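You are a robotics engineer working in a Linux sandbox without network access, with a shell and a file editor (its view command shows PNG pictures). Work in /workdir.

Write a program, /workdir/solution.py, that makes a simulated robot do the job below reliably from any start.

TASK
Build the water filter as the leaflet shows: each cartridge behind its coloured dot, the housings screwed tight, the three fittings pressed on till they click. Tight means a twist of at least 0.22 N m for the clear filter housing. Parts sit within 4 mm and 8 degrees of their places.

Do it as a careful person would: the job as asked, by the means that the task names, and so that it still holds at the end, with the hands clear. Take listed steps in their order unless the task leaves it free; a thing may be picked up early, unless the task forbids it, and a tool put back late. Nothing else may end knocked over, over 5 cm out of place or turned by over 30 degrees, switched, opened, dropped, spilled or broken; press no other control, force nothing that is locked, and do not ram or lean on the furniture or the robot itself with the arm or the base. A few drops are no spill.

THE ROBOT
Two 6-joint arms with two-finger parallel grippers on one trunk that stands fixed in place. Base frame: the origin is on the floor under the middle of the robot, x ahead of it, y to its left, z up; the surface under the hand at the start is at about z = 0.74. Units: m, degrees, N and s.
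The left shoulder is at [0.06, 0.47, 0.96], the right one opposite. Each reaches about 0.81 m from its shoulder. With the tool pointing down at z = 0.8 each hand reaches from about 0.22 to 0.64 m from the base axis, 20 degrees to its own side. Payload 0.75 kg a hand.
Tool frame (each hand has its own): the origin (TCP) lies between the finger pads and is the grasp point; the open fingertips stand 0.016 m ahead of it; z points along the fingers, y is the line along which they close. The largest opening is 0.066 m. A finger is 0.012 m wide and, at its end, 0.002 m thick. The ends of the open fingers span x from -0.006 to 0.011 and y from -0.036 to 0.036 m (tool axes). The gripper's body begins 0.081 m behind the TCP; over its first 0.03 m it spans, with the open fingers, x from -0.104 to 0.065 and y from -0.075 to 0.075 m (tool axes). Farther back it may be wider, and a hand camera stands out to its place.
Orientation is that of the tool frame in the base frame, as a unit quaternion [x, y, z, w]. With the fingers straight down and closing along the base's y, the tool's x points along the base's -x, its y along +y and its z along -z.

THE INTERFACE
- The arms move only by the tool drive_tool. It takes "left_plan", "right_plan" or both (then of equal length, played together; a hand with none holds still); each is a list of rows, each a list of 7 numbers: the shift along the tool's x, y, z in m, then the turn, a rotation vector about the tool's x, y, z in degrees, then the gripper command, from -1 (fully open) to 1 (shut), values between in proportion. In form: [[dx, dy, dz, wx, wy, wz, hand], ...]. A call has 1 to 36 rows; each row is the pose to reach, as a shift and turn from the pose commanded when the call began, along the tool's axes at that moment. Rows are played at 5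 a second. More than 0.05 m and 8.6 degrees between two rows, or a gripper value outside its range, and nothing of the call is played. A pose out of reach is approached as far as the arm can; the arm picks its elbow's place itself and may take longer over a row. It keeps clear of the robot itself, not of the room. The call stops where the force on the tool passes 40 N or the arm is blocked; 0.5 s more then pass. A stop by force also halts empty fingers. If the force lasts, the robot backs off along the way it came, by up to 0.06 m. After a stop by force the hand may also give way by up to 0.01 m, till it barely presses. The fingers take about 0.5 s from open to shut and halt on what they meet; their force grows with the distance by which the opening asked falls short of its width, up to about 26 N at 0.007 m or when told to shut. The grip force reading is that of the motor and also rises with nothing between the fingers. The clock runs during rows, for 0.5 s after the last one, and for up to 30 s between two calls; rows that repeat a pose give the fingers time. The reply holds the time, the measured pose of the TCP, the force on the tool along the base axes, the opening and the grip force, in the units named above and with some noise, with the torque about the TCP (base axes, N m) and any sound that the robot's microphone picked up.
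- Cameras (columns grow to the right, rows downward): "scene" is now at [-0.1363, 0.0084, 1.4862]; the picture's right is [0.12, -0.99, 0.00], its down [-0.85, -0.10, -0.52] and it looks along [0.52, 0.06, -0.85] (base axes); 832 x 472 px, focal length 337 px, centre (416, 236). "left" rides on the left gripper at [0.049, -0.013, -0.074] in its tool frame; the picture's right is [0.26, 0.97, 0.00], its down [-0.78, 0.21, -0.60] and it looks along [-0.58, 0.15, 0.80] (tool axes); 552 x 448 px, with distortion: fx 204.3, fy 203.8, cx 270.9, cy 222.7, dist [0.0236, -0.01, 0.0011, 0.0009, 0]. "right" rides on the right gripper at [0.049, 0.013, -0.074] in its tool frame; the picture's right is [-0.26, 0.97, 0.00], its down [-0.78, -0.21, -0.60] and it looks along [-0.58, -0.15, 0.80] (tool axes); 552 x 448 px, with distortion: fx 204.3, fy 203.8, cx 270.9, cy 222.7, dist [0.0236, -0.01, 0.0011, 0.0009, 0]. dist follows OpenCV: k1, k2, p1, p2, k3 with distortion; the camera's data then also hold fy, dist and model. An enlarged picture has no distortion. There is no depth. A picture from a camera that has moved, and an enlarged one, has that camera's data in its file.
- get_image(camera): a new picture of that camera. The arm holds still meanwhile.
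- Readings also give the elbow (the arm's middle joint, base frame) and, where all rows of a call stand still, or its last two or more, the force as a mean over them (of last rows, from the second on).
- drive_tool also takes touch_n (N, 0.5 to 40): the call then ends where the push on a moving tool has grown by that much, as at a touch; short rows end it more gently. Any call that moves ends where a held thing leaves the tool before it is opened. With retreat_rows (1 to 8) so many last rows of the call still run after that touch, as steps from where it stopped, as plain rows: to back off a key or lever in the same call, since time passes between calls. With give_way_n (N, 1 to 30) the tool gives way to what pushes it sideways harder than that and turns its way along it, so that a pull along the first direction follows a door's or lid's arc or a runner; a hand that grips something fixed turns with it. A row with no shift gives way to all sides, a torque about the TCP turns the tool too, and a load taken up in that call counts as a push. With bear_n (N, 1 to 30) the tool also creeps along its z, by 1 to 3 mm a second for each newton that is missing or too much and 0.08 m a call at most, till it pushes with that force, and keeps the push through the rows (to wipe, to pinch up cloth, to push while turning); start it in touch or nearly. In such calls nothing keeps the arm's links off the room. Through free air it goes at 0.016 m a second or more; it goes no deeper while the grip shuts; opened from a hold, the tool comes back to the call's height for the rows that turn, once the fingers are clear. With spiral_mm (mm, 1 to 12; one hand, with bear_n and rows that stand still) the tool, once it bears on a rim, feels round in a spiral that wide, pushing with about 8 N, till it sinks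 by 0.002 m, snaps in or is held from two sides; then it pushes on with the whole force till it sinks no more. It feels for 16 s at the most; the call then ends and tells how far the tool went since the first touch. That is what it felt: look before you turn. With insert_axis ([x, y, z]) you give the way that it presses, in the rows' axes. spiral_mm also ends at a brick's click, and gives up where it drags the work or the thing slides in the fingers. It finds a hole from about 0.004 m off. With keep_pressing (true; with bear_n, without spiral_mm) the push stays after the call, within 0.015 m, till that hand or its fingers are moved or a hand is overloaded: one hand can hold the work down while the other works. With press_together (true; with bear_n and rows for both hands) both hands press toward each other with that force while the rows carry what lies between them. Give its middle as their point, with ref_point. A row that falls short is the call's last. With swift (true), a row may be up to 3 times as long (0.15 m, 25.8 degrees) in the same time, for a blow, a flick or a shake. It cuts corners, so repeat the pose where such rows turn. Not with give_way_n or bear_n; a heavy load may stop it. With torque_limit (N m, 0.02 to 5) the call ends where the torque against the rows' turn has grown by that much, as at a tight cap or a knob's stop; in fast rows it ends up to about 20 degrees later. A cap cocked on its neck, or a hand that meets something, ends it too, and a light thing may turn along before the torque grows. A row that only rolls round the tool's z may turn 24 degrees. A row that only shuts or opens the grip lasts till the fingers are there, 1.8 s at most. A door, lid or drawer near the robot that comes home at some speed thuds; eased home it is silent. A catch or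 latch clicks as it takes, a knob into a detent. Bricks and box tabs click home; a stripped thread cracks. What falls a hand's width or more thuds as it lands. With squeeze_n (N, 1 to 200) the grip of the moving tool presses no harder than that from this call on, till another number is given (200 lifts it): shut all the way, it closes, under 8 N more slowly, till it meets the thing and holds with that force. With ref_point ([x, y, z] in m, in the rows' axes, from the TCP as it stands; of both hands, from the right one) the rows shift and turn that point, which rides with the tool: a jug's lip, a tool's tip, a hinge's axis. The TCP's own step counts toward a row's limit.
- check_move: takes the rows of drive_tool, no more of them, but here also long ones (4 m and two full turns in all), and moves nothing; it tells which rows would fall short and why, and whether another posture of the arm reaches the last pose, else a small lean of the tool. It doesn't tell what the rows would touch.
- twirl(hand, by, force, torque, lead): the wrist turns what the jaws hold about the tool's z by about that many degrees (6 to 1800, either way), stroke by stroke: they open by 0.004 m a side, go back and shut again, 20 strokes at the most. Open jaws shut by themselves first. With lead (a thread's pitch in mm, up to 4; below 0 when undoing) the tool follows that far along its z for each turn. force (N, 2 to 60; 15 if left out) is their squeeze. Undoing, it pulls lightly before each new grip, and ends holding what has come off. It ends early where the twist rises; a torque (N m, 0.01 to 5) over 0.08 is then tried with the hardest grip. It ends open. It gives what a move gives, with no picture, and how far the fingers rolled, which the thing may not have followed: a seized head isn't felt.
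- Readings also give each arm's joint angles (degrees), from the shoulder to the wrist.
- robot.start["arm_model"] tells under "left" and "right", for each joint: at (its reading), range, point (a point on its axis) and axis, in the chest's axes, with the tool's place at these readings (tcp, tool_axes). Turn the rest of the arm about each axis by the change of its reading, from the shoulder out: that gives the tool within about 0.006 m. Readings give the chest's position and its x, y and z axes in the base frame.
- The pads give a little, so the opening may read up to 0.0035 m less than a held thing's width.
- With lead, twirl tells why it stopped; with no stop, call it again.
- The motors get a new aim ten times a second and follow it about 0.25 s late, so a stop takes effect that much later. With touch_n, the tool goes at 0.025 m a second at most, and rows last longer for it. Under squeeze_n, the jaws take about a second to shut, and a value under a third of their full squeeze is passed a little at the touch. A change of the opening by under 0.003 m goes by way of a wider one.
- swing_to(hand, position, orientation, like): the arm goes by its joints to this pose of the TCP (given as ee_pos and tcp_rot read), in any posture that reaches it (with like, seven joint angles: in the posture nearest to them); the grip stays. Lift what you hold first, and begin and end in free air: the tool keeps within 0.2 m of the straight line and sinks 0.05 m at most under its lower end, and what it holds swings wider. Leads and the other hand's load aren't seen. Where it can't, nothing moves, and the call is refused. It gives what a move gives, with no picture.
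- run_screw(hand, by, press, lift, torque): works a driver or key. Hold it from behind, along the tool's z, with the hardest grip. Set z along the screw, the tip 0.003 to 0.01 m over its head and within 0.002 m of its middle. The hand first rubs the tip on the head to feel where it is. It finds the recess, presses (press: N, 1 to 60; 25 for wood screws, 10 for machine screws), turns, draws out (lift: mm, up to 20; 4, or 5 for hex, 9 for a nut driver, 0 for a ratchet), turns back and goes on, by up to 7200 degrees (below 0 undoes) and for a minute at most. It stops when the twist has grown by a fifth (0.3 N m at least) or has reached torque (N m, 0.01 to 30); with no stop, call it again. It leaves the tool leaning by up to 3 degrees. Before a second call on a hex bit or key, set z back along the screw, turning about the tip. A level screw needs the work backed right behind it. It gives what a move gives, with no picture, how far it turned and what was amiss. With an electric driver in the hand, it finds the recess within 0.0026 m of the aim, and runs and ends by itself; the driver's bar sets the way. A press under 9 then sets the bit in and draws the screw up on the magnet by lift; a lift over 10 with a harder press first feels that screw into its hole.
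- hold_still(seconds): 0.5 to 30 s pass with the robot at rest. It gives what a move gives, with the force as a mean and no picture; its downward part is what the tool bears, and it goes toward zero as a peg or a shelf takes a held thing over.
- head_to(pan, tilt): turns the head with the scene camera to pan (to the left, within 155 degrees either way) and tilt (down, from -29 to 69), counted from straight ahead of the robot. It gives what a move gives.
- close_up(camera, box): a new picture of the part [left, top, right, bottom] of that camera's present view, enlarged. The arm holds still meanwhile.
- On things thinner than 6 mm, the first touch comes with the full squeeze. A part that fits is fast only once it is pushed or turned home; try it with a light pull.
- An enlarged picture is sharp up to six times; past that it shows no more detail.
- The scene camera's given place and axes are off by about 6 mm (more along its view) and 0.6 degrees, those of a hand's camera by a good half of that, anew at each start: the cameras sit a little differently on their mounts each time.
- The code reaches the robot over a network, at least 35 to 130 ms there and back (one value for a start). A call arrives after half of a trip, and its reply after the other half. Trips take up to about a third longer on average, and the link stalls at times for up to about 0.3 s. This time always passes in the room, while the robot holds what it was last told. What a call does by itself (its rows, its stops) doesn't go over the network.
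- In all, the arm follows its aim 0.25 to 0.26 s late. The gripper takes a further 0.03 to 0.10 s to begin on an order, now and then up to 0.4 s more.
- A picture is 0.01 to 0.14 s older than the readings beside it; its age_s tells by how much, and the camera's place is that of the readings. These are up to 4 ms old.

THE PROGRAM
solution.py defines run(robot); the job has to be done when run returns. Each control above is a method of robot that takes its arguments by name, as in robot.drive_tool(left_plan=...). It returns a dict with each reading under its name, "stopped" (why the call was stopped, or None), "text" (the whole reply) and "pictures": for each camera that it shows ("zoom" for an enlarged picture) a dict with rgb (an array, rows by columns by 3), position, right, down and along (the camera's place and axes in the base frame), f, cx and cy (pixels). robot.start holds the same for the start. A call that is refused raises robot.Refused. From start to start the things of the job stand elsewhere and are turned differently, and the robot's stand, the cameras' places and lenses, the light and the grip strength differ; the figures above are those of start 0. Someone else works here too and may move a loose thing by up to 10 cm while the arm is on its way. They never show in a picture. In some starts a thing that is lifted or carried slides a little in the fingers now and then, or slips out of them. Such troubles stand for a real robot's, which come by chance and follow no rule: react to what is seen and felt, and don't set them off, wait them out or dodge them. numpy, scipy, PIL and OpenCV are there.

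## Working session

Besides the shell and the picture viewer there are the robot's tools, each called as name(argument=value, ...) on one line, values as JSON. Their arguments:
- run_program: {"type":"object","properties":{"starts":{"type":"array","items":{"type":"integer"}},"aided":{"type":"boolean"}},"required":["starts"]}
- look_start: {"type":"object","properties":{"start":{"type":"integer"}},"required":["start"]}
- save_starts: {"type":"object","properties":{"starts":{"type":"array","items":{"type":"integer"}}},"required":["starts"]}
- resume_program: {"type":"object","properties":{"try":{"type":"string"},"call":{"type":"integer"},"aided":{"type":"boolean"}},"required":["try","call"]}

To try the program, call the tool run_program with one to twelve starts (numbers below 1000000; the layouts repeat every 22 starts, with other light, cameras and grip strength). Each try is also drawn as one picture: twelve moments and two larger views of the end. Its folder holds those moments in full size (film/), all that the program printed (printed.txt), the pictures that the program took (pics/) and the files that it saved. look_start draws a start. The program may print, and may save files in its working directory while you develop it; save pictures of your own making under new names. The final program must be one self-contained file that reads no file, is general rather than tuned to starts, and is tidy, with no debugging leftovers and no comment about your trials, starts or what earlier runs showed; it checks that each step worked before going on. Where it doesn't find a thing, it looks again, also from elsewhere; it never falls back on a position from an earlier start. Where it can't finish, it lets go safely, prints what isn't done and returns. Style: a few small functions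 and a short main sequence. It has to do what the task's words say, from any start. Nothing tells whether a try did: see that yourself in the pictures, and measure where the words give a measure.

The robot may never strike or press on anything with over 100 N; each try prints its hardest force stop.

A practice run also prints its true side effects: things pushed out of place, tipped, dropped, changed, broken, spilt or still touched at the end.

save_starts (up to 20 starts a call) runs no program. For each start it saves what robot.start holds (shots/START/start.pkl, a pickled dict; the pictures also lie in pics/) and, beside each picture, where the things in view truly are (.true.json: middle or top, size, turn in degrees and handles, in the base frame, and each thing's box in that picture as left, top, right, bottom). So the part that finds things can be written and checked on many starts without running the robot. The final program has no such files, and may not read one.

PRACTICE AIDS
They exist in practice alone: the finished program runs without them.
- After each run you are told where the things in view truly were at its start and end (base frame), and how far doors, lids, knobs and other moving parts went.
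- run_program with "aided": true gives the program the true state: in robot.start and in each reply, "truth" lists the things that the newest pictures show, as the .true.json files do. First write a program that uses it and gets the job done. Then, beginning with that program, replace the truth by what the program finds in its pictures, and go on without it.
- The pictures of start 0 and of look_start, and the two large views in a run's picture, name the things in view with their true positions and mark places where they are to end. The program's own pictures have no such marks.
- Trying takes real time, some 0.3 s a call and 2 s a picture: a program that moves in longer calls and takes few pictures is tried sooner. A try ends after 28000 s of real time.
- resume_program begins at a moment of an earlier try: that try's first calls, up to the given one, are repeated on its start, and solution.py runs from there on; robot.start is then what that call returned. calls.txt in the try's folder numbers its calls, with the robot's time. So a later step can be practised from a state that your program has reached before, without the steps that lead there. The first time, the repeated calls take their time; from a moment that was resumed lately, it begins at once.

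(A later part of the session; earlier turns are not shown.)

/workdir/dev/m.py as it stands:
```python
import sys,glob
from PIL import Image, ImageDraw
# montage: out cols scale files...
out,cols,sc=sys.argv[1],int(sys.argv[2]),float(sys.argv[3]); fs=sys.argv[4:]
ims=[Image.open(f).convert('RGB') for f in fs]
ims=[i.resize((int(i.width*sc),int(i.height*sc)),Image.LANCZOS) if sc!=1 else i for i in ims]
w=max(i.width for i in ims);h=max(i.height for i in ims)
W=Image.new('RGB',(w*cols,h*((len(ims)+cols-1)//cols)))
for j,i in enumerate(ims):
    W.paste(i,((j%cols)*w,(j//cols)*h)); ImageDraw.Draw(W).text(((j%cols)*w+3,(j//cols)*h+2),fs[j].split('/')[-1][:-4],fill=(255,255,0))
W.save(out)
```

```bash
cd /workdir && for s in 106 92 99; do echo "=== $s"; awk '/STEP 15/{p=1} p' runs/031_start$s/log.txt | cut -c1-190 | grep -v judge | head -120; done | cut -c1-190 | head -330
```

```text
=== 106
#850 STEP 15 install elbow real 3060 s
#856 PLAN elbow direct left [ 35. 350. -65.] [343.5   5.  740. ] pick cost 1.7 of 9.9
#860   fit209 left elbow OK q0.30 n166 chi1.0 [-2.6 -0.6 -1.   0.1 -0.  -0.1]
#860   fit210 left elbow OK q0.31 n166 chi0.9 [-2.6 -0.6 -1.1  0.1 -0.  -0.1]
#862   fit211 left elbow OK q0.41 n215 chi0.3 [-0.4 -0.  -0.  -0.   0.1 -0.2]
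#865   fit212 left elbow OK q0.39 n194 chi1.0 [ 0.1 -0.6 -0.1 -0.5  0.4  0.4]
#866 in hand [ 3.2  0.2 11.9] 0.0202
#868   carried elbow foot at 190 sag 9
#870   fit213 left elbow OK q0.46 n91 chi0.5 [ 0.2  0.  -0.   0.1 -0.3  0.6]
#870   fit214 left base OK q0.41 n182 chi2.2 [ 1.8 -4.5  0.1  0.  -0.1 -0.1]
#870   seen [-45.8 102.8  67.2] lean [-0.1  0.2]
#872   fit215 left elbow OK q0.44 n167 chi0.4 [ 0.3  0.1  0.2  0.3 -0.   0.4]
#872   fit216 left base OK q0.45 n215 chi1.0 [ 0.2  0.5  0.2  0.2 -0.1 -0. ]
#872   seen [-44.9 102.9  46.1] lean [ 0.9 -0.2]
#880   bear 12 foot in base [-42.4  99.2  44. ] tool yaw -82 slid [ 0.5  0.1  0.2  0.3 -0.4  1. ]
#881     drive_tool ['the left tool went since the first touch: [0.0, 0.0001, -0.0008]', 'heard: snap', 'stopped in row 6 (left hand): sank C=M']
#881   sunk [-41.7  98.7  27.1] [-2.6  1.  -0.6] 0.0203
#883   sits [-1.8 -0.5 -0.4 -0.4  0.7 -0.4]
#884   fit217 left base OK q0.37 n337 chi1.0 [ 0.1 -1.3 -0.5  0.  -0.  -0. ]
#885   fit218 left elbow OK q0.43 n201 chi1.9 [-0.1  0.6 -1.9  0.1  0.2 -1.6]
#885   sits [-0.1  0.5 -1.5  0.2  0.1 -1.6]
#885 STEP 16 install knob real 3167 s
#889 PLAN knob direct right [ 35. 310.  50.] [ 399.8 -229.7  740. ] pick cost 1.1 of 4.8
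#893   fit219 right knob OK q0.54 n118 chi1.6 [ 5.  -5.7 -0.4 -0.  -0.1  0. ]
#895   fit220 right knob OK q0.49 n156 chi0.5 [-0.1 -0.2 -0.   0.2 -0.   0. ]
#898   fit221 right knob OK q0.58 n112 chi2.2 [-2.1 -1.3  0.5  0.4  0.   0. ]
#899 in hand [ 2.9 -1.4  9.6] 0.0228
#901   carried knob foot at 189 sag 11
#903   fit222 right knob OK q0.35 n34 chi0.3 [-0.2 -0.1 -0.1 -0.1 -0.1 -0. ]
#903   fit223 right base OK q0.40 n383 chi2.1 [ 2.1 -3.3  1.2  0.  -0.  -0.1]
#903   seen [-44.4 -36.   66.2] lean [-0.  -0.6]
#905   fit224 right knob OK q0.56 n99 chi0.6 [ 0.   0.   0.3 -1.  -0.5 -0. ]
#905   fit225 right base OK q0.46 n179 chi0.9 [ 0.3  0.   0.3  0.1 -0.1  0.1]
#905   seen [-44.5 -38.3  49. ] lean [-1.2  0.3]
#908   bear 12 foot in base [-42.1 -40.1  43.9] tool yaw 0 slid [-0.3  0.1  0.3 -1.1 -0.6 -0.1]
#909     drive_tool ['the right tool went since the first touch: [-0.0033, -0.0021, -0.0009]']
#909   sunk [-43.3 -41.8  27.8] [-5.1 -5.4 11.6] 0.0228
#909   bear 24 foot in base [-43.3 -41.8  27.8] tool yaw 4 slid [-0.3  0.1  0.3 -1.1 -0.6 -0.1]
#910   sunk [-42.3 -40.5  27.7] [-13.9 -15.9  24.9] 0.0229
#913   fit226 right knob OK q0.56 n110 chi0.5 [ 0.2 -0.2 -0.3  0.5  0.3  0. ]
#913   fit227 right base OK q0.35 n129 chi3.4 [-2.7 -2.5 -0.7 -0.  -0.   0.5]
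#913   seen [-38.7 -35.1  38.8] lean [ 0.8 -1.3]
#916   bear 12 foot in base [-41.3 -40.5  40.3] tool yaw 0 slid [-0.2 -0.1  0.  -0.6 -0.3 -0.1]
#917     drive_tool ['the right tool went since the first touch: [-0.0032, -0.0024, -0.0107]', 'stopped in row 6 (right hand): sank C=M']
#917   sunk [-42.6 -41.3  28.4] [-1.7 -1.4  3.4] 0.0228
#917   bear 24 foot in base [-42.6 -41.3  28.4] tool yaw 1 slid [-0.2 -0.1  0.  -0.6 -0.3 -0.1]
#918     drive_tool ['stopped in row 6 (right hand): the force on the tool passed its limit at 41 N (the readings are from after the stop) C=M']
#918   sunk [-41.9 -40.7  28.2] [-3.8 -2.5  4.1] 0.0228
#921   fit228 right knob OK q0.45 n73 chi0.5 [-0.2  0.3  0.4 -0.1  0.1  0. ]
#921   fit229 right base OK q0.37 n354 chi3.2 [-2.6 -2.9  0.4 -0.   0.2 -0.4]
#921   seen [-35.8 -37.6  71.4] lean [-2.  0.]
#923   bear 12 foot in base [-40.  -39.7  44.2] tool yaw 0 slid [-0.4  0.2  0.4 -0.7 -0.3 -0.1]
#924     drive_tool ['the right tool went since the first touch: [-0.0017, -0.001, -0.0009]']
#924   sunk [-42.2 -41.3  28.2] [6.5 8.2 7.1] 0.0228
#924   bear 24 foot in base [-42.2 -41.3  28.2] tool yaw 2 slid [-0.4  0.2  0.4 -0.7 -0.3 -0.1]
#925   sunk [-41.7 -40.9  28. ] [-11.1 -10.7  24.9] 0.0229
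#928   fit230 right knob OK q0.20 n98 chi2.3 [ 0.9 -0.2  2.1  0.1  0.9  0. ]
#928   fit231 right knob OK q0.21 n99 chi1.0 [0.8 0.1 2.3 0.1 1.7 0. ]
#928   fit232 right knob OK q0.51 n80 chi1.5 [ 5.5 -7.6 -0.2  2.9 11.   0.1]
#928   fit233 right base OK q0.23 n117 chi3.2 [-1.4 -1.3 -2.6  0.   0.4 -0. ]
#928   fit234 right base OK q0.21 n177 chi3.4 [-10.2  -9.6   0.    0.   -0.1  -0.1]
#928   seen [-29.8 -46.9  30.8] lean [10.2  6.7]
#932   bear 12 foot in base [-41.  -41.6  41.6] tool yaw 0 slid [ 5.1 -7.4  0.3  2.2 10.6 -0.1]
#933     drive_tool ['the right tool went since the first touch: [0.0027, 0.0066, -0.0024]']
#933   sunk [-37.7 -35.   39.1] [7.  0.7 9.3] 0.0229
#934 PRINT setback: the knob does not go home
#938   carried knob foot at 112 sag 22
#940   fit235 right knob OK q0.43 n63 chi2.6 [ 0.2 -1.1  2.3 -0.5 -1.7 -0. ]
#941   bear 2 foot in base [-148.5  -61.6    6.6] tool yaw 110 slid [ 5.7 -8.5  2.4  1.8  9.  -0.1]
#942   sunk [-148.3  -61.7    4. ] [-3.7 -2.8  4.9] 0.0228
#949   fit236 scene base OK q0.27 n1344 chi4.0 [-13.1 -10.   -0.3   0.   -0.    0.5]
#950 FORGET knob [391.5 -31.3 740. ]
#951 PLAN knob direct right [ 35. 340.  10.] [404.6 -55.8 740. ] pick cost 1.0 of 4.7
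#955   fit237 right knob OK q0.60 n125 chi0.9 [ 1.7 -2.7 -0.   0.2 -0.1  0. ]
#957   fit238 right knob OK q0.60 n162 chi1.0 [ 0.1  0.3  0.5  0.3 -0.1  0. ]
#963   fit239 right knob OK q0.53 n116 chi1.1 [-0.3 -1.   0.4  0.4 -0.  -0. ]
#964 in hand [ 2.5 -1.3  9.6] 0.0241
#966   carried knob foot at 190 sag 10
#968   fit240 right knob OK q0.47 n37 chi0.3 [-0.2 -0.3  0.  -0.  -0.2 -0. ]
#968   fit241 right base OK q0.36 n362 chi1.4 [ 0.3 -1.9  0.6  0.   0.1  0.1]
#968   seen [-43.1 -36.6  65.8] lean [-0.5 -1. ]
#970   fit242 right knob OK q0.61 n106 chi0.3 [ 0.3  0.  -0.1 -0.3 -0.2  0. ]
#970   fit243 right base OK q0.48 n109 chi2.0 [-0.2 -0.2  0.7  0.1 -0.1 -0.5]
#970   seen [-43.9 -39.4  47.9] lean [-0.   0.4]
#976   bear 12 foot in base [-42.1 -40.9  42.2] tool yaw -11 slid [ 0.  -0.2  0.  -0.3 -0.4 -0. ]
#977     drive_tool ['the right tool went since the first touch: [-0.0003, -0.0006, -0.0011]', 'heard: snap', 'stopped in row 6 (right hand): sank C=M']
#977   sunk [-40.3 -40.7  27.6] [-1.7 -1.  -0.5] 0.0241
#979   sits [ 1.5 -1.1 -0.3 -0.1 -0.5 -0.2]
#980   fit244 right base OK q0.37 n411 chi0.7 [ 0.4 -0.5 -0.1 -0.1  0.   0.3]
#981   fit245 right knob OK q0.62 n145 chi3.0 [ 0.5 -1.2 -2.8  0.3  0.1  0.1]
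#981   sits [ 0.3 -0.8 -2.3  0.2  0.2 -0. ]
#981 STEP 17 install spout real 3802 s
#985 PLAN spout direct right [ 60.  50. -55.] [ 461.4 -218.6  740. ] pick cost 1.6 of 7.7
#989   fit246 right spout OK q0.36 n190 chi1.4 [ 1.4  6.2 -0.2  0.1  0.2  1.5]
#992   fit247 right spout OK q0.30 n194 chi0.4 [ 0.1  0.4  0.4  0.  -0.  -0.2]
#992   fit248 right spout OK q0.30 n195 chi0.4 [ 0.1  0.4  0.4  0.  -0.   0. ]
#995   fit249 right spout OK q0.30 n160 chi1.0 [0.6 0.1 0.4 0.2 0.5 0.1]
#995   fit250 right spout OK q0.31 n159 chi0.5 [ 0.6  0.6  0.3  0.7  0.4 -0.1]
#996 in hand [ 3.5 -0.9 11. ] 0.0068
#999   carried spout foot at 191 sag 9
#1001   fit251 right spout OK q0.36 n138 chi1.1 [ 0.9  0.   0.6  0.2 -0.7  0.1]
#1001   fit252 right base OK q0.28 n180 chi1.8 [ 0.8  0.8  3.   0.2 -0.1 -0. ]
#1001   fit253 right base OK q0.36 n161 chi2.0 [-0.7 -0.8  3.   0.3 -0.3  1.4]
#1001   seen [-43.1 -98.3  65.5] lean [0.4 0.4]
#1003   fit254 right spout OK q0.36 n160 chi0.3 [ 0.3  0.1 -0.   0.2 -0.2  0.1]
#1003   fit255 right base OK q0.33 n150 chi1.3 [-0.2  0.6  0.2 -0.2  0.   0.2]
#1003   fit256 right base OK q0.38 n149 chi1.1 [-2.1 -0.2  0.3  0.  -0.1  1.7]
#1003   seen [-41.1 -97.9  49.6] lean [-0.3 -0.1]
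#1010   bear 12 foot in base [ -41.5 -100.3   45. ] tool yaw -10 slid [ 1.1  0.   0.6  0.4 -0.8  0.2]
#1011     drive_tool ['the right tool went since the first touch: [-0.0028, -0.0024, -0.0035]']
#1011   sunk [ -40.5 -100.9   35.6] [1.9 0.9 8.4] 0.0069
#1014   fit257 right spout OK q0.33 n165 chi3.4 [-0.8  1.6  2.9 -1.5  1.1  0.2]
#1014   fit258 right spout OK q0.36 n167 chi1.7 [-1.6  1.6  4.1  0.9  1.5 -0.1]
#1014   fit259 right base OK q0.36 n163 chi0.6 [ 0.2  0.2  0.6  0.1 -0.1  0. ]
#1014   seen [-47.1 -95.3  50.1] lean [ 2.5 -1.1]
#1018   bear 12 foot in base [-41.5 -99.6  44.6] tool yaw -10 slid [ 0.3  1.6  3.3 -1.2  0.3  0.4]
#1019     drive_tool ['the right tool went since the first touch: [0.002, 0.001, -0.0036]']
#1019   sunk [-37.3 -97.7  35.5] [ 0.2 -0.9  7.7] 0.0068
#1022   fit260 right spout OK q0.32 n169 chi1.4 [-0.  -0.3  1.6 -0.1  0.4  0. ]
#1022   fit261 right spout OK q0.33 n177 chi0.7 [-0.2 -1.1  2.2 -0.4  0.4  0.1]
=== 92
#794 STEP 15 install elbow real 2971 s
#798 PLAN elbow direct left [ 40. 240.  43.] [349.1  20.8 740. ] pick cost 1.2 of 10.2
#802   fit219 left elbow OK q0.37 n204 chi0.8 [ 0.6  0.5 -0.6 -0.2  0.2 -0.2]
#804   fit220 left elbow OK q0.48 n196 chi0.4 [-0.5  0.2 -0.1 -0.1  0.  -0.6]
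#812   fit221 left elbow OK q0.35 n179 chi0.8 [ 0.6  0.4  0.4 -0.1 -0.2  1.2]
#813 in hand [ 3.9 -0.2  8.8] 0.0198
#815   carried elbow foot at 184 sag 16
#817   fit222 left elbow OK q0.50 n91 chi1.2 [-1.2 -0.2 -0.3 -0.3  0.3  0.2]
#817   fit223 left base OK q0.36 n189 chi1.1 [-0.7 -1.8 -0.1  0.1 -0.1 -0.3]
#817   seen [-41.5  99.   74.8] lean [-1.5  1.1]
#819   fit224 left elbow OK q0.49 n158 chi0.3 [-0.2 -0.1 -0.   0.4  0.1  0.3]
#819   fit225 left base OK q0.35 n171 chi1.6 [-0.4  1.5 -0.1 -0.  -0.1  0. ]
#819   fit226 left base OK q0.40 n173 chi0.9 [-0.8  2.4  0.2  0.1  0.   0.1]
#819   seen [-46.6  99.3  46.2] lean [0.6 0.1]
#824   bear 12 foot in base [-41.3  99.2  43.9] tool yaw -82 slid [-1.3 -0.2 -0.2  0.1  0.4  0.5]
#825     drive_tool ['the left tool went since the first touch: [0.0004, -0.0004, -0.0009]', 'heard: snap', 'stopped in row 6 (left hand): sank C=M']
#825   sunk [-41.2  97.3  26.5] [-1.7  2.   2.2] 0.0198
#827   sits [-2.7 -0.7 -1.6 -0.3  0.7 -0.1]
#828   fit227 left base OK q0.42 n367 chi1.9 [ 0.4 -2.2 -0.9  0.2  0.1 -0.3]
#829   fit228 left elbow OK q0.50 n184 chi2.4 [ 0.3  0.9 -2.2  0.   0.5 -1.7]
#829   sits [ 0.3  0.7 -1.8  0.   0.4 -1.7]
#829 STEP 16 install knob real 3096 s
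#833 PLAN knob direct left [ 35.  40. 330.] [400.5 139.6 740. ] pick cost 1.0 of 4.6
#837   fit229 left knob OK q0.53 n108 chi0.9 [-1.1 -0.5 -1.   0.1  0.2 -0. ]
#839   fit230 left knob OK q0.53 n148 chi0.4 [ 0.3  0.1 -0.1 -0.1  0.1  0. ]
#849   lower x10 [-0.1  0.7  0.7] [ -58.   56.   77.   38.   61. -120.] lead [ 3.4 -2.9  3.9 -0.6 -0.7 -0.1] F [-1.5  0.5  0.8]
#851   fit231 left knob OK q0.60 n117 chi1.3 [-0.6  0.5  0.1 -0.8  0.5 -0. ]
#852 in hand [ 3.6 -0.  10.9] 0.0238
#854   carried knob foot at 71 sag 10
#856   fit232 left knob OK q0.67 n32 chi0.2 [ 0.1 -0.1 -0.1 -0.1  0.   0. ]
#856   fit233 left base OK q0.46 n330 chi1.2 [ 0.1 -2.   0.7 -0.1 -0.1  0.1]
#856   seen [-42.8 -39.1  63. ] lean [0.6 0.3]
#858   fit234 left knob OK q0.70 n100 chi0.4 [-0.3 -0.2  0.3 -0.4  0.   0. ]
#858   fit235 left base OK q0.39 n110 chi1.1 [-0.5 -0.3 -0.3  0.   0.   0.3]
#858   seen [-42.3 -38.8  47.7] lean [0.2 0.2]
#859   bear 12 foot in base [-41.7 -39.7  42.2] tool yaw 8 slid [-0.2 -0.2  0.1 -0.5  0.   0. ]
#860     drive_tool ['the left tool went since the first touch: [0.0, 0.0007, -0.0009]', 'heard: snap', 'stopped in row 6 (left hand): sank C=M']
#860   sunk [-40.8 -39.7  27.9] [ 0.   2.6 -2.9] 0.0238
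#862   sits [ 1.1  0.2  2.3  0.3 -0.9  0.2]
#863   fit236 left base OK q0.35 n471 chi0.5 [ 0.6 -0.1  0.1 -0.   0.  -0.1]
#864   fit237 left knob OK q0.57 n129 chi2.6 [-0.4  1.2 -2.1  0.1  0.5 -0. ]
#864   sits [-0.4  0.9 -1.8  0.1  0.5  0. ]
#864 STEP 17 install spout real 3192 s
#868 PLAN spout direct left [ 40. 310.   0.] [ 294.8 -123.2  740. ] pick cost 1.5 of 6.3
#872   fit238 left spout OK q0.47 n190 chi0.5 [ 1.3  1.3 -0.2 -0.1 -0.1  0.6]
#875   fit239 left spout OK q0.43 n185 chi0.4 [-0.3 -0.6  0.1 -0.1 -0.   1.4]
#880   fit240 left spout OK q0.40 n130 chi0.4 [ 0.  -0.1  0.1 -0.3 -0.  -0.2]
#881 in hand [5.  0.2 9.6] 0.0069
#883   carried spout foot at 192 sag 8
#885   fit241 left spout OK q0.45 n130 chi0.3 [-0.2 -0.3  0.2 -0.2  0.1 -0.1]
#885   fit242 left base OK q0.36 n248 chi0.9 [ 0.1  0.4  1.2 -0.  -0.2  0. ]
#885   seen [ -50.1 -103.1   61.7] lean [ 0.4 -0.1]
#887   fit243 left spout OK q0.42 n136 chi0.0 [-0. -0.  0.  0.  0. -0.]
#887   fit244 left base OK q0.36 n150 chi1.5 [ 0.8 -0.9  0.1  0.1  0.   0.1]
#887   seen [ -46.8 -102.3   50.3] lean [-0.1  0.4]
#891   bear 12 foot in base [-41.8 -99.8  41.2] tool yaw -49 slid [-0.2 -0.3  0.3 -0.2  0.1 -0.1]
#892     drive_tool ['the left tool went since the first touch: [0.0003, 0.0002, -0.0016]', 'heard: snap', 'stopped in row 6 (left hand): sank C=M']
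#892   sunk [ -39.6 -103.6   25.5] [-4.1  5.5  3.3] 0.0069
#894   sits [ 3.7  2.6 -2.4  0.9 -1.4 -0.3]
#895   fit245 left base OK q0.26 n407 chi0.6 [-0.1  0.2 -0.5 -0.1  0.1 -0.1]
#895   fit246 left base OK q0.27 n406 chi0.6 [ 0.   0.2 -0.6 -0.1  0.2 -0.3]
#896   fit247 left spout OK q0.40 n180 chi1.1 [ 0.6  0.2  0.5 -0.4  0.4  0.3]
#896   sits [ 0.5  0.1  0.5 -0.4  0.4  0.2]
#896 PRINT The water filter is built.
#900 END real 3322 s began 19196 cpu 303
=== 99
#821 STEP 15 install elbow real 2998 s
#825 PLAN elbow RELAY  [430.6 172.1 740. ] yaw 54 left [ 10. 230. 180.] [279.9 -55.  740. ] pick cost 0.8 of 15.4
#829   fit222 left elbow OK q0.36 n200 chi0.5 [-0.4 -0.2 -0.3  0.2  0.   0.5]
#831   fit223 left elbow OK q0.34 n216 chi0.8 [-0.2  0.1 -0.6  0.   0.  -0.2]
#831   fit224 left elbow OK q0.34 n216 chi0.8 [-0.2  0.1 -0.6  0.   0.  -0.2]
#834   fit225 left elbow OK q0.40 n164 chi0.4 [ 0.2 -0.4  0.1 -0.1 -0.   0.2]
#835 in hand [ 2.6  0.2 10. ] 0.0196
#837   carried elbow foot at 83 sag 17
#839   fit226 left elbow OK q0.37 n133 chi0.2 [-0.   0.  -0.2  0.1  0.2 -0.1]
#840   bear 2 foot in base [-37.8 263.6   6.7] tool yaw 52 slid [-0.   0.  -0.2  0.1  0.2 -0.1]
#841   sunk [-37.6 264.4  -0.5] [-1.8  1.5  3.2] 0.0196
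#847 PLAN elbow direct left [ 55. 240.  39.] [429.6 175.5 740. ] pick cost 1.2 of 9.5
#851   fit227 left elbow OK q0.44 n177 chi0.6 [-0.4 -0.5 -0.7  0.1  0.1  1.3]
#853   fit228 left elbow OK q0.41 n248 chi1.5 [ 0.9 -0.2  1.  -0.1 -0.2  1.3]
#859   fit229 left elbow OK q0.46 n169 chi2.3 [-1.3 -0.5 -0.4  0.4  0.7  4.8]
#860 in hand [ 2.7  0.3 11.8] 0.0198
#862   carried elbow foot at 215 sag 13
#864   carried elbow foot at 209 sag 19
#865   carried elbow foot at 189 sag 11
#867   fit230 left elbow OK q0.48 n92 chi0.5 [-0.5  0.  -0.2 -0.2  0.2  0.1]
#867   fit231 left base OK q0.33 n327 chi0.8 [-1.7 -0.6 -0.   0.   0.2 -0.4]
#867   fit232 left base OK q0.33 n327 chi0.6 [-1.7 -0.6 -0.   0.   0.2 -0.4]
#867   seen [-41.   97.4  68.3] lean [-0.6  0.8]
#869   fit233 left elbow OK q0.50 n138 chi0.3 [ 0.3 -0.   0.1 -0.  -0.2 -0. ]
#869   fit234 left base OK q0.37 n200 chi1.2 [ 0.4  0.8  0.   0.  -0.   0.3]
#869   seen [-43.7 100.1  47. ] lean [-0.2 -0.4]
#871   bear 12 foot in base [-41.4 100.8  43.2] tool yaw -85 slid [-0.2  0.  -0.1 -0.2  0.   0.1]
#872     drive_tool ['the left tool went since the first touch: [-0.0005, 0.0002, -0.0008]', 'heard: snap', 'stopped in row 6 (left hand): sank C=M']
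#872   sunk [-41.7  98.9  27.7] [-1.8  2.2  0.4] 0.0198
#874   sits [-1.2 -0.4 -0.3  0.1  0.8 -0.2]
#875   fit235 left base OK q0.36 n422 chi0.5 [-0.2 -0.7 -0.  -0.   0.1 -0.1]
#876   fit236 left elbow OK q0.41 n213 chi1.5 [ 0.7  0.2 -0.7 -0.1 -0.6 -5. ]
#876   sits [ 0.5  0.1 -0.6 -0.1 -0.6 -5. ]
#876 STEP 16 install knob real 3176 s
#880 PLAN knob direct right [ 40. 140. 190.] [ 304.1 -156.8  740. ] pick cost 1.3 of 5.1
#884   fit237 right knob OK q0.56 n125 chi0.6 [ 0.6  1.6 -0.7 -0.  -0.   0. ]
#886   fit238 right knob OK q0.53 n162 chi0.7 [-0.1  0.2 -0.2 -0.3  0.  -0. ]
#895   fit239 right knob OK q0.61 n121 chi0.7 [ 0.4  0.6  0.4 -0.2  0.  -0. ]
#896 in hand [ 4.1 -0.  10.9] 0.0239
#900   carried knob foot at 163 sag 7
#902   fit240 right knob OK q0.65 n43 chi0.3 [ 0.   0.1  0.2 -0.1  0.4 -0. ]
#902   fit241 right base OK q0.38 n313 chi1.0 [ 0.1  0.3  0.8  0.3  0.2 -0.2]
#902   seen [-39.5 -39.   65.5] lean [-1.2 -0.3]
#904   fit242 right knob OK q0.66 n103 chi0.2 [-0.1 -0.  -0.1  0.3  0.3  0. ]
#904   fit243 right base OK q0.39 n246 chi1.5 [-0.9  0.7  0.   0.1  0.2  0.2]
#904   seen [-41.8 -40.2  49.4] lean [-0.7  0.5]
#907   bear 12 foot in base [-41.9 -39.8  44.3] tool yaw -34 slid [-0.   0.   0.1  0.3  0.7 -0. ]
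#908     drive_tool ['the right tool went since the first touch: [-0.0004, -0.0001, -0.0009]', 'heard: snap', 'stopped in row 6 (right hand): sank C=M']
#908   sunk [-40.  -41.3  26.9] [-1.4 -1.8  2.5] 0.0239
#910   sits [-1.6  1.1 -1.4  0.2  0.3  0.4]
#911   fit244 right base OK q0.31 n368 chi0.8 [ 0.8 -0.6 -0.  -0.1  0.1 -0.1]
#911   fit245 right base OK q0.32 n368 chi0.5 [ 0.8 -0.5 -0.  -0.1  0.1 -0.2]
#912   fit246 right knob OK q0.54 n146 chi3.4 [-0.2  1.  -3.4 -0.3 -0.1  0.1]
#912   sits [-0.1  0.7 -2.9 -0.2 -0.2  0. ]
#912 STEP 17 install spout real 3302 s
#916 PLAN spout direct right [  40.  140. -190.] [ 443.1 -385.9  740. ] pick cost 1.0 of 6.7
#920   fit247 right spout OK q0.33 n231 chi0.6 [-1.3 -0.8 -0.4 -0.2 -0.   0.5]
#920   fit248 right spout OK q0.33 n231 chi0.5 [-1.3 -0.8 -0.4 -0.2 -0.1  0.5]
#923   fit249 right spout OK q0.31 n209 chi1.0 [ 0.2 -1.  -0.9 -0.1 -0.  -0.5]
#923   fit250 right spout OK q0.31 n209 chi0.9 [ 0.2 -1.  -0.9 -0.1 -0.  -0.5]
#926   fit251 right spout OK q0.30 n148 chi0.6 [ 0.3 -0.4  0.1 -0.2 -0.2  0.1]
#926   fit252 right spout OK q0.33 n147 chi0.7 [ 1.2 -0.1 -0.3  0.3 -1.1 -0.5]
#927 in hand [ 4.7  0.3 11.1] 0.0064
#931   carried spout foot at 183 sag 17
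#933   fit253 right spout OK q0.30 n143 chi0.9 [ 0.8  0.6 -0.1  0.  -0.3  0. ]
#933   fit254 right spout OK q0.32 n143 chi0.9 [ 1.2  0.8 -0.7 -0.  -0.4  0.1]
#933   fit255 right spout OK q0.35 n141 chi0.3 [ 1.5  1.  -1.1  0.1 -0.7  1. ]
#933   fit256 right base OK q0.29 n199 chi0.8 [-0.1  0.9  1.   0.2  0.1 -0. ]
#933   fit257 right base OK q0.29 n199 chi0.7 [-0.   0.9  1.   0.2  0.1 -0.1]
#933   seen [ -40.  -100.4   74.6] lean [-1.4 -0.8]
#935   fit258 right spout OK q0.32 n145 chi0.7 [ 0.3  0.3 -0.6  0.1 -0.1  0.1]
#935   fit259 right spout OK q0.33 n146 chi0.4 [ 0.5  0.4 -0.8  0.1 -0.3  0.4]
#935   fit260 right spout OK q0.34 n146 chi0.3 [ 0.8  0.5 -1.2  0.  -0.3  3.6]
#935   fit261 right base OK q0.28 n169 chi1.0 [ 0.5 -0.6 -0.2 -0.1  0.2  0. ]
#935   fit262 right base OK q0.29 n168 chi0.7 [ 0.3 -0.8 -0.4 -0.1  0.2  0.3]
#935   seen [-41.8 -98.8  51.4] lean [-0.5 -0.5]
#939   bear 12 foot in base [-41.7 -99.   43.8] tool yaw -51 slid [ 1.1  0.9 -0.8  0.1 -0.4  0.2]
#940     drive_tool ['the right tool went since the first touch: [-0.0008, -0.0001, -0.0008]', 'heard: snap', 'stopped in row 6 (right hand): sank C=M']
#940   sunk [ -41.7 -100.2   26.1] [-3.1  0.1  4.3] 0.0064
#942   sits [ 0.2  0.2 -1.9  0.5 -0.4 -0.1]
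#943   fit263 right base OK q0.29 n293 chi0.5 [-0.7  0.2  0.1 -0.   0.  -0.1]
#943   fit264 right base OK q0.29 n293 chi0.3 [-0.7  0.2  0.1 -0.   0.  -0.1]
#944   fit265 right spout OK q0.31 n221 chi2.0 [ 0.3 -1.  -1.6  0.3  0.1  0.2]
#944   fit266 right spout OK q0.36 n221 chi0.8 [ 0.5 -1.3 -2.4 -0.7  1.  -0.8]
#944   sits [ 0.5 -1.3 -2.4 -0.7  0.9 -0.8]
#944 PRINT The water filter is built.
#949 END real 3455 s began 19225 cpu 342
```

```bash
cd /workdir && python3 dev/m.py /tmp/a.jpg 4 0.7 runs/031_start92/fit238* runs/031_start92/fit240* runs/031_start92/fit241* runs/031_start92/fit247* runs/031_start106/fit246* runs/031_start106/fit251* runs/031_start106/fit260* runs/031_start99/fit266* runs/031_start99/fit227* runs/031_start99/fit229* runs/031_start99/fit230* runs/031_start99/fit236*; ls runs/031_start92 | grep -v fit | head -40; ls runs/031_start92/film; cat dev/basemoves.py
```

```text
calls.txt
film
film.png
log.pkl
log.txt
pics
printed.txt
solution.py
state00_call44.txt
state01_call97.txt
state02_call178.txt
state03_call218.txt
state04_call247.txt
state05_call287.txt
state06_call320.txt
state07_call350.txt
state08_call380.txt
state09_call407.txt
state10_call438.txt
state11_call526.txt
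state12_call583.txt
state13_call669.txt
state14_call707.txt
state15_call794.txt
state16_call829.txt
state17_call864.txt
00_0s.png
01_42s.png
02_93s.png
03_140s.png
04_228s.png
05_357s.png
06_546s.png
07_716s.png
08_886s.png
09_1038s.png
10_1280s.png
11_1551s.png
import pickle,sys,re,numpy as np
for run in sys.argv[1:]:
    F=[f for f in pickle.load(open(run+'/log.pkl','rb'))[0] if f['name']=='base' and f['q']>.25]
    steps=[(int(m.group(1)),m.group(2)[:1]+m.group(3)[:4]) for m in re.finditer(r'#(\d+) STEP \d+ (\w+) (\w+)',open(run+'/log.txt').read())]+[(9999,'')]
    val=lambda f:np.r_[f['pose'][:2,3]*1000,np.degrees(np.arctan2(-f['pose'][0,1],f['pose'][1,1]))]
    out=[]
    for (c0,n),(c1,_) in zip(steps,steps[1:]):
        a=[f for f in F if f['call']<=c0][-1]; b=[f for f in F if f['call']<=c1+(25 if n[0]=='s' else 0)][-1]; d=val(b)-val(a)
        if np.hypot(*d[:2])>4 or abs(d[2])>2: out.append('%s#%d %s'%(n,c0,np.round(d).astype(int)))
    print(run[-3:],*out,sep=' | ')
```

View /tmp/a.jpg

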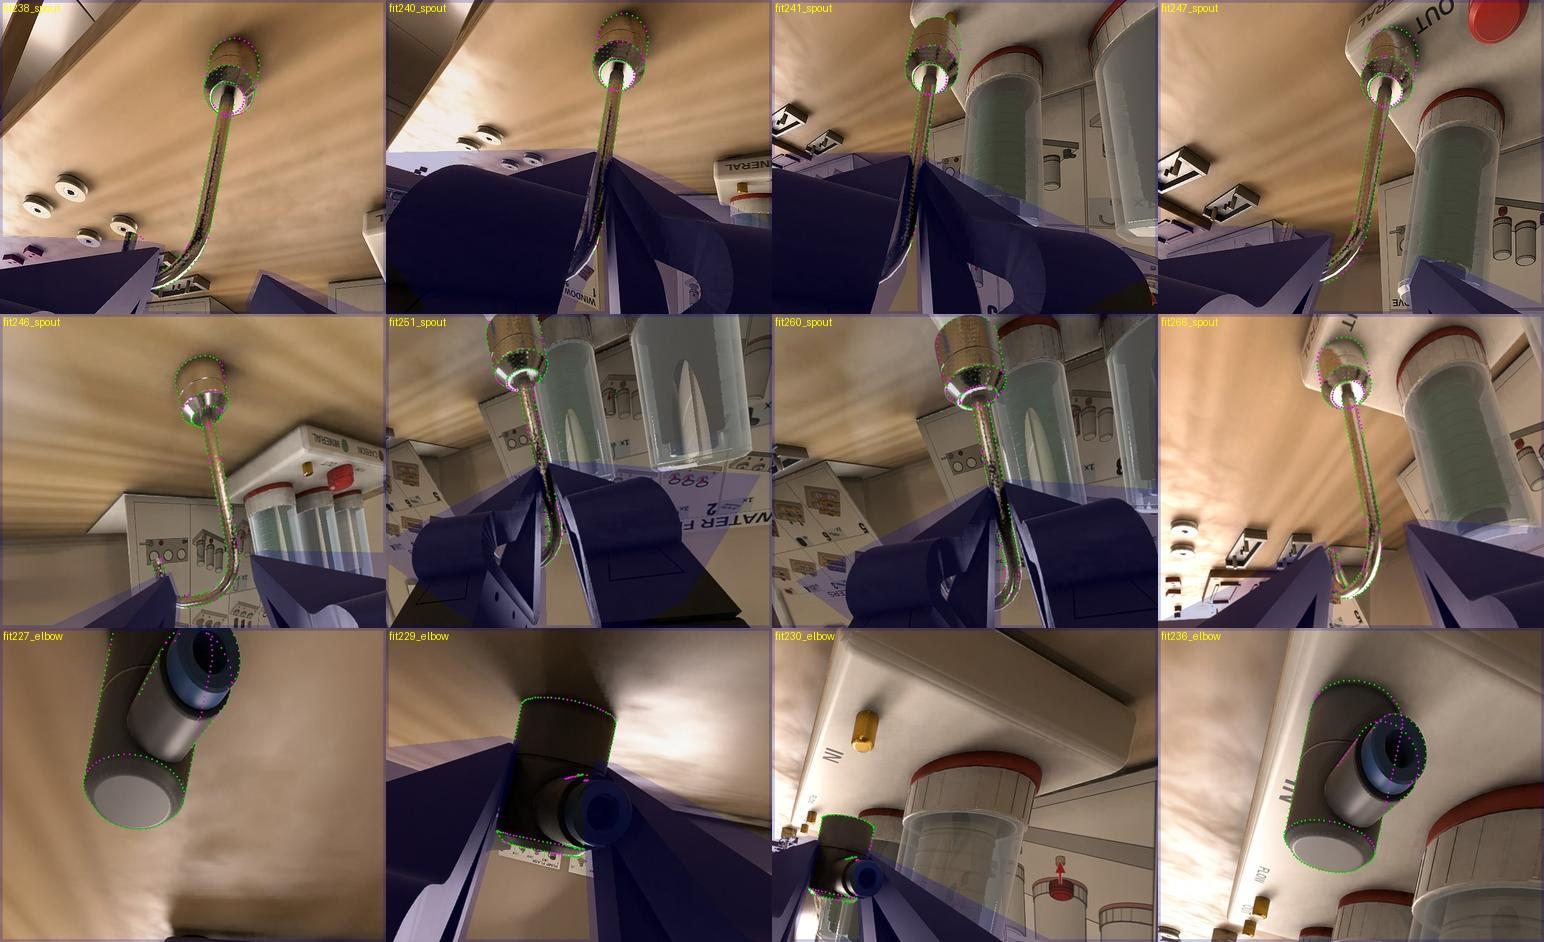

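```bash
cd /workdir && python3 dev/basemoves.py runs/031_*; grep -E "STROKES|stroke |lower x|housing OK|PRINT|STEP 1[0-5]|drive_tool|swing" runs/031_start105/log.txt | awk '/STEP 10/{p=1} p' | cut -c1-200 | head -150
```

```text
100 | ihous#511 [-1  6  2] | ihous#662 [0 3 2]
104
105 | iring#44 [1 6 0] | ihous#633 [-1  6  2] | shous#690 [-10  32  15] | ihous#951 [-11  32  15]
106 | iknob#885 [-15 -15   1]
t20 | ihous#440 [-5 -4  0] | shous#608 [ 8  2 -3] | ihous#712 [ 8  3 -3] | ielbo#839 [-3 -2 -2]
t21 | ihous#653 [0 5 2] | shous#706 [0 7 3] | ihous#793 [-1  8  3]
t88
t89
t91 | iring#44 [1 4 0] | shous#558 [17 18 -6] | ihous#802 [17 16 -6]
t92
t95 | iring#44 [-4  2  0]
t99 | shous#471 [-3  3  2]
#506 STEP 10 screw housing real 1595 s
#506 STROKES right 45.0 [70.  0.]
#513   fit156 right housing OK q0.33 n113 chi2.7 [-5.7 -1.9 -0.6 -0.1 -0.   0.1]
#513   fit157 right housing OK q0.33 n113 chi1.4 [-5.8 -1.9 -0.6 -0.   0.   0.4]
#518   stroke 71 sum 71 False 
#520   fit158 right housing OK q0.33 n130 chi1.2 [-2.2 -0.3  0.6  0.1  0.1  0.1]
#520   fit159 right housing OK q0.33 n130 chi0.7 [-2.2 -0.3  0.6  0.1  0.1  0.2]
#524   stroke 71 sum 142 False 
#526   fit160 right housing OK q0.33 n136 chi0.8 [-1.5 -0.4  0.4 -0.1  0.2  0. ]
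#526   fit161 right housing OK q0.33 n136 chi0.6 [-1.5 -0.4  0.4 -0.1  0.2  0.1]
#530   stroke 70 sum 212 False 
#532   fit162 right housing OK q0.33 n132 chi0.5 [-0.9 -0.5  0.1 -0.1  0.1  0. ]
#532   fit163 right housing OK q0.33 n132 chi0.3 [-0.9 -0.5  0.1 -0.1  0.1  0.1]
#536   stroke 71 sum 283 False 
#538   fit164 right housing OK q0.34 n137 chi0.4 [-0.7  0.2  0.4  0.   0.1  0. ]
#538   fit165 right housing OK q0.34 n137 chi0.3 [-0.7  0.2  0.4  0.   0.1  0. ]
#542   stroke 71 sum 355 False 
#544   fit166 right housing OK q0.31 n134 chi0.3 [-0.3  0.3  0.3  0.1  0.1  0. ]
#544   fit167 right housing OK q0.31 n134 chi0.3 [-0.3  0.3  0.3  0.1  0.   0. ]
#548   stroke 70 sum 425 False 
#550   fit168 right housing OK q0.33 n133 chi0.4 [-0.8  0.2  0.2 -0.   0.1  0. ]
#550   fit169 right housing OK q0.33 n133 chi0.3 [-0.8  0.2  0.2 -0.   0.1  0.1]
#554   stroke 71 sum 496 False 
#556   fit170 right housing OK q0.33 n138 chi0.5 [-0.8 -0.3  0.4 -0.1  0.2  0. ]
#556   fit171 right housing OK q0.33 n138 chi0.5 [-0.8 -0.3  0.4 -0.1  0.2  0. ]
#560   stroke 71 sum 566 False 
#562   fit172 right housing OK q0.33 n131 chi0.3 [-0.5 -0.2  0.1 -0.   0.1  0. ]
#562   fit173 right housing OK q0.33 n131 chi0.2 [-0.5 -0.2  0.1 -0.   0.1  0. ]
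#566   stroke 70 sum 637 False 
#568   fit174 right housing OK q0.32 n133 chi0.2 [-0.2  0.3  0.1  0.1  0.   0. ]
#568   fit175 right housing OK q0.32 n133 chi0.2 [-0.2  0.3  0.1  0.1  0.   0. ]
#574   stroke 70 sum 707 False 
#576   fit176 right housing OK q0.33 n133 chi0.4 [-0.2  0.2  0.1 -0.1  0.1 -0. ]
#576   fit177 right housing OK q0.33 n133 chi0.4 [-0.2  0.2  0.1 -0.1  0.1 -0. ]
#580   stroke 70 sum 777 False 
#582   fit178 right housing OK q0.34 n133 chi0.1 [-0.   0.1  0.1  0.   0.  -0. ]
#582   fit179 right housing OK q0.34 n133 chi0.1 [-0.   0.1  0.1  0.   0.  -0. ]
#586   stroke 71 sum 848 False 
#588   fit180 right housing OK q0.33 n132 chi0.3 [-0.2  0.3  0.2  0.   0.1  0. ]
#588   fit181 right housing OK q0.33 n132 chi0.2 [-0.2  0.3  0.2 -0.   0.1  0. ]
#592   stroke 71 sum 919 False 
#594   fit182 right housing OK q0.32 n137 chi0.2 [-0.4 -0.  -0.1  0.   0.1  0. ]
#594   fit183 right housing OK q0.32 n137 chi0.2 [-0.4 -0.  -0.1  0.   0.1  0. ]
#599   stroke 71 sum 990 False 
#601   fit184 right housing OK q0.34 n131 chi0.3 [-0.3  0.5  0.2  0.   0.1  0. ]
#601   fit185 right housing OK q0.34 n131 chi0.3 [-0.3  0.4  0.2  0.   0.1  0. ]
#605   stroke 71 sum 1061 False 
#607   fit186 right housing OK q0.33 n135 chi0.2 [-0.3  0.1 -0.1  0.   0.   0. ]
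#607   fit187 right housing OK q0.33 n135 chi0.1 [-0.3  0.1 -0.1  0.  -0.   0. ]
#610     drive_tool ['stopped in row 8 (right hand): the torque grew by the amount asked C=M']
#611   stroke 36 sum 1097 True 
#613   fit188 right housing OK q0.33 n118 chi0.5 [-0.4  0.2 -0.5 -0.   0.   0. ]
#613   fit189 right housing OK q0.33 n118 chi0.4 [-0.4  0.2 -0.5 -0.1  0.   0. ]
#617     drive_tool ['stopped in row 5 (right hand): the torque grew by the amount asked C=M']
#618   stroke 15 sum 1112 True 
#620   fit190 right housing OK q0.34 n134 chi0.5 [ 0.3 -0.3 -0.4 -0.1  0.  -0. ]
#620   fit191 right housing OK q0.34 n134 chi0.4 [ 0.3 -0.3 -0.4 -0.1  0.  -0. ]
#623     drive_tool ['stopped in row 2 (right hand): the torque grew by the amount asked C=M']
#624   stroke 2 sum 1113 True 
#626   fit192 right housing OK q0.34 n138 chi0.8 [-0.6 -0.3  0.2  0.1 -0.   0. ]
#626   fit193 right housing OK q0.34 n138 chi0.5 [-0.6 -0.3  0.2  0.1 -0.   0.1]
#630     drive_tool ['stopped in row 2 (right hand): the torque grew by the amount asked C=M']
#631   stroke 2 sum 1115 True 
#633   fit194 right housing OK q0.34 n128 chi1.2 [-0.4  0.4  2.2  0.1 -0.   0. ]
#633 STEP 11 install housing real 2096 s
#641   fit195 right housing OK q0.39 n212 chi2.7 [-0.5 -0.7 -3.6 -0.2  0.  -0. ]
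#643   fit196 right housing OK q0.41 n203 chi0.5 [-0.1 -0.2 -0.3 -0.1  0.  -0. ]
#646   fit197 right housing OK q0.42 n164 chi1.1 [ 0.1 -0.6  0.3  0.6  0.3 -0. ]
#651   fit198 right housing OK q0.46 n149 chi1.0 [ 1.   0.2  0.3  0.2 -0.6  0. ]
#664   fit199 left housing OK q0.38 n61 chi1.2 [-0.8 -0.2 -1.7  0.1 -0.1  0. ]
#666   fit200 left housing OK q0.45 n125 chi1.0 [ 0.1  0.1  0.6  0.1 -0.2 -0. ]
#672   fit201 left housing OK q0.28 n108 chi1.4 [ 0.9 -0.1  1.1 -0.1  0.1 -0. ]
#672   fit202 left housing OK q0.29 n108 chi0.9 [ 0.9 -0.1  1.2 -0.1  0.1 -0. ]
#677   fit203 left housing OK q0.37 n106 chi0.2 [-0.2 -0.1  0.  -0.2  0.1 -0. ]
#682   fit205 left housing OK q0.37 n108 chi0.3 [ 0.1 -0.   0.1  0.3 -0.2 -0. ]
#690   fit208 left housing OK q0.21 n89 chi1.2 [-1.  -1.4 -0.4  0.7 -0.  -0.1]
#690   fit209 left housing OK q0.22 n89 chi0.6 [-0.8 -1.6 -0.4  0.6 -0.2 -0. ]
#690 STEP 12 screw housing real 2277 s
#690 STROKES left 60.0 [350. 290.]
#697   fit210 left housing OK q0.24 n67 chi0.6 [-0.3 -1.  -0.3  0.1  0.1 -0.1]
#697   fit211 left housing OK q0.24 n67 chi0.4 [-0.3 -1.1 -0.3  0.1  0.1 -0.3]
#701   stroke 60 sum 60 False 
#703   fit212 left housing OK q0.36 n114 chi0.6 [-0.2 -0.3  0.2  0.3  0.1 -0.1]
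#708   stroke 61 sum 121 False 
#710   fit213 left housing OK q0.22 n103 chi1.2 [-0.1  1.8 -1.2  0.2  0.1  0.1]
#710   fit214 left housing OK q0.27 n104 chi1.5 [ 3.3 -3.4 -1.4  0.1  0.1 -0.9]
#715   stroke 61 sum 182 False 
#717   fit215 left housing OK q0.39 n117 chi1.8 [ 2.   3.   0.8  0.  -0.   0.4]
#722   stroke 61 sum 243 False 
#724   fit216 left housing OK q0.39 n98 chi1.7 [ 1.4  2.8  1.   0.1 -0.   0.3]
#728   stroke 61 sum 304 False 
#730   fit217 left housing OK q0.40 n98 chi2.6 [1.6 4.8 1.1 0.1 0.  0.5]
#734   stroke 61 sum 366 False 
#736   fit218 left housing OK q0.25 n114 chi2.6 [ 2.4  4.6 -0.8  0.2 -0.1  0.4]
#736   fit219 left housing OK q0.26 n114 chi1.2 [ 2.4  4.5 -0.9  0.  -0.   0.9]
#741   stroke 61 sum 427 False 
#743   fit220 left housing OK q0.32 n112 chi2.3 [1.5 4.3 0.7 0.2 0.1 0.4]
#743   fit221 left housing OK q0.32 n112 chi1.1 [1.5 4.3 0.7 0.1 0.1 0.9]
#748   stroke 61 sum 487 False 
#750   fit222 left housing OK q0.39 n100 chi2.3 [ 2.1  3.8  1.1  0.1 -0.   0.4]
#754   stroke 61 sum 548 False 
#756   fit223 left housing OK q0.40 n102 chi2.1 [ 1.6  3.4  1.3  0.  -0.1  0.3]
#760   stroke 61 sum 609 False 
#762   fit224 left housing OK q0.39 n115 chi1.8 [1.9 2.8 0.9 0.1 0.  0.2]
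#766   stroke 61 sum 670 False 
#768   fit225 left housing OK q0.41 n120 chi2.0 [ 1.5  3.3  1.   0.  -0.   0.3]
#771     drive_tool ["left hand out of reach, : row 6 (row 6: the arm can't take that pose from this posture; short by 0.005 m and 6.0 degrees)"]
#772   stroke 29 sum 699 False 
#774   fit226 left housing OK q0.24 n124 chi1.3 [ 1.2  1.9 -0.8  0.1 -0.1  0.1]
#774   fit227 left housing OK q0.24 n124 chi0.8 [ 1.2  1.9 -0.8  0.1 -0.   0.3]
#778   stroke 61 sum 760 False 
#780   fit228 left housing OK q0.28 n116 chi2.1 [ 2.7  3.3  0.3  0.2 -0.1  0.2]
#780   fit229 left housing OK q0.28 n116 chi0.9 [ 2.7  3.2  0.3  0.1 -0.1  0.6]
#784     drive_tool ["left hand out of reach, : row 6 (row 6: the arm can't take that pose from this posture; short by 0.005 m and 6.0 degrees)"]
#785   stroke 29 sum 790 False 
#787   fit230 left housing OK q0.23 n120 chi0.8 [ 0.8  1.2 -0.4  0.   0.   0.1]
#787   fit231 left housing OK q0.23 n120 chi0.4 [ 0.7  1.2 -0.4  0.   0.   0.2]
#791     drive_tool ["left hand out of reach, : row 6 (row 6: the arm can't take that pose from this posture; short by 0.006 m and 6.0 degrees)"]
#792   stroke 29 sum 818 False 
#794   fit232 left housing OK q0.29 n123 chi1.0 [ 1.   1.6  0.4  0.1 -0.1  0.1]
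#794   fit233 left housing OK q0.29 n123 chi0.5 [ 0.9  1.6  0.4  0.1 -0.   0.3]
#799   stroke 61 sum 879 False 
#801   fit234 left housing OK q0.28 n110 chi2.6 [ 2.9  4.4 -0.2  0.2 -0.   0.4]
#801   fit235 left housing OK q0.28 n110 chi1.1 [ 2.9  4.3 -0.2  0.1  0.   0.9]
#804     drive_tool ["left hand out of reach, : row 7 (row 7: the arm can't take that pose from this posture; short by 0.005 m and 5.0 degrees)"]
#805   stroke 30 sum 909 False 
#807   fit236 left housing OK q0.26 n112 chi0.9 [ 1.   1.3 -0.3  0.  -0.1  0.1]
#807   fit237 left housing OK q0.26 n112 chi0.4 [ 0.9  1.3 -0.3 -0.  -0.   0.3]
#812     drive_tool ["left hand out of reach, : row 7 (row 7: the arm can't take that pose from this posture; short by 0.005 m and 5.0 degrees)"]
#813   stroke 30 sum 939 False 
#815   fit238 left housing OK q0.25 n115 chi1.1 [ 1.   1.3 -0.9  0.1 -0.1  0.1]
#815   fit239 left housing OK q0.24 n115 chi0.8 [ 1.   1.3 -0.9  0.  -0.1  0.2]
#820     drive_tool ["left hand out of reach, : row 7 (row 7: the arm can't take that pose from this posture; short by 0.005 m and 5.0 degrees)"]
#821   stroke 29 sum 968 False 
#823   fit240 left housing OK q0.26 n122 chi0.8 [0.4 1.  0.5 0.  0.2 0.1]
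#823   fit241 left housing OK q0.26 n122 chi0.6 [0.4 1.  0.5 0.  0.2 0.2]
#828     drive_tool ["left hand out of reach, : row 7 (row 7: the arm can't take that pose from this posture; short by 0.007 m and 5.0 degrees)"]
#829   stroke 30 sum 998 False 
#831   fit242 left housing OK q0.27 n105 chi1.0 [ 1.3  0.6  0.9 -0.1 -0.1  0.1]
#831   fit243 left housing OK q0.27 n105 chi0.8 [ 1.2  0.6  0.9 -0.1 -0.   0.2]
#839     drive_tool ["left hand out of reach, : row 6 (row 6: the arm can't take that pose from this posture; short by 0.004 m and 3.0 degrees)"]
#840   stroke 29 sum 1027 False 
#842   fit244 left housing OK q0.26 n115 chi1.0 [ 1.3  1.1 -0.5  0.1 -0.1  0.1]
#842   fit245 left housing OK q0.26 n115 chi0.5 [ 1.3  1.1 -0.5  0.  -0.1  0.2]
#854   lower x12 [-0.7  3.6 -0.7] [-48.  63.  48.  65.  37. -85.] lead [ -0.6 -25.   -6.8   3.4  -5.7  -5.4] F [ 0.8 -1.5  1.2]
#856     drive_tool ["left hand out of reach, : row 6 (row 6: the arm can't take that pose from this posture; short by 0.003 m and 3.0 degrees)"]
#857   stroke 29 sum 1055 False 
#859   fit246 left housing OK q0.26 n118 chi1.1 [ 1.2  1.4 -0.5  0.1 -0.   0.1]
#859   fit247 left housing OK q0.26 n118 chi0.5 [ 1.2  1.4 -0.5  0.   0.   0.3]
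#871   lower x12 [-0.2  3.9 -0.5] [-48.  63.  48.  65.  38. -85.] lead [  0.2 -25.   -9.2   3.8  -5.7  -5.7] F [ 0.5 -0.8  1. ]
```

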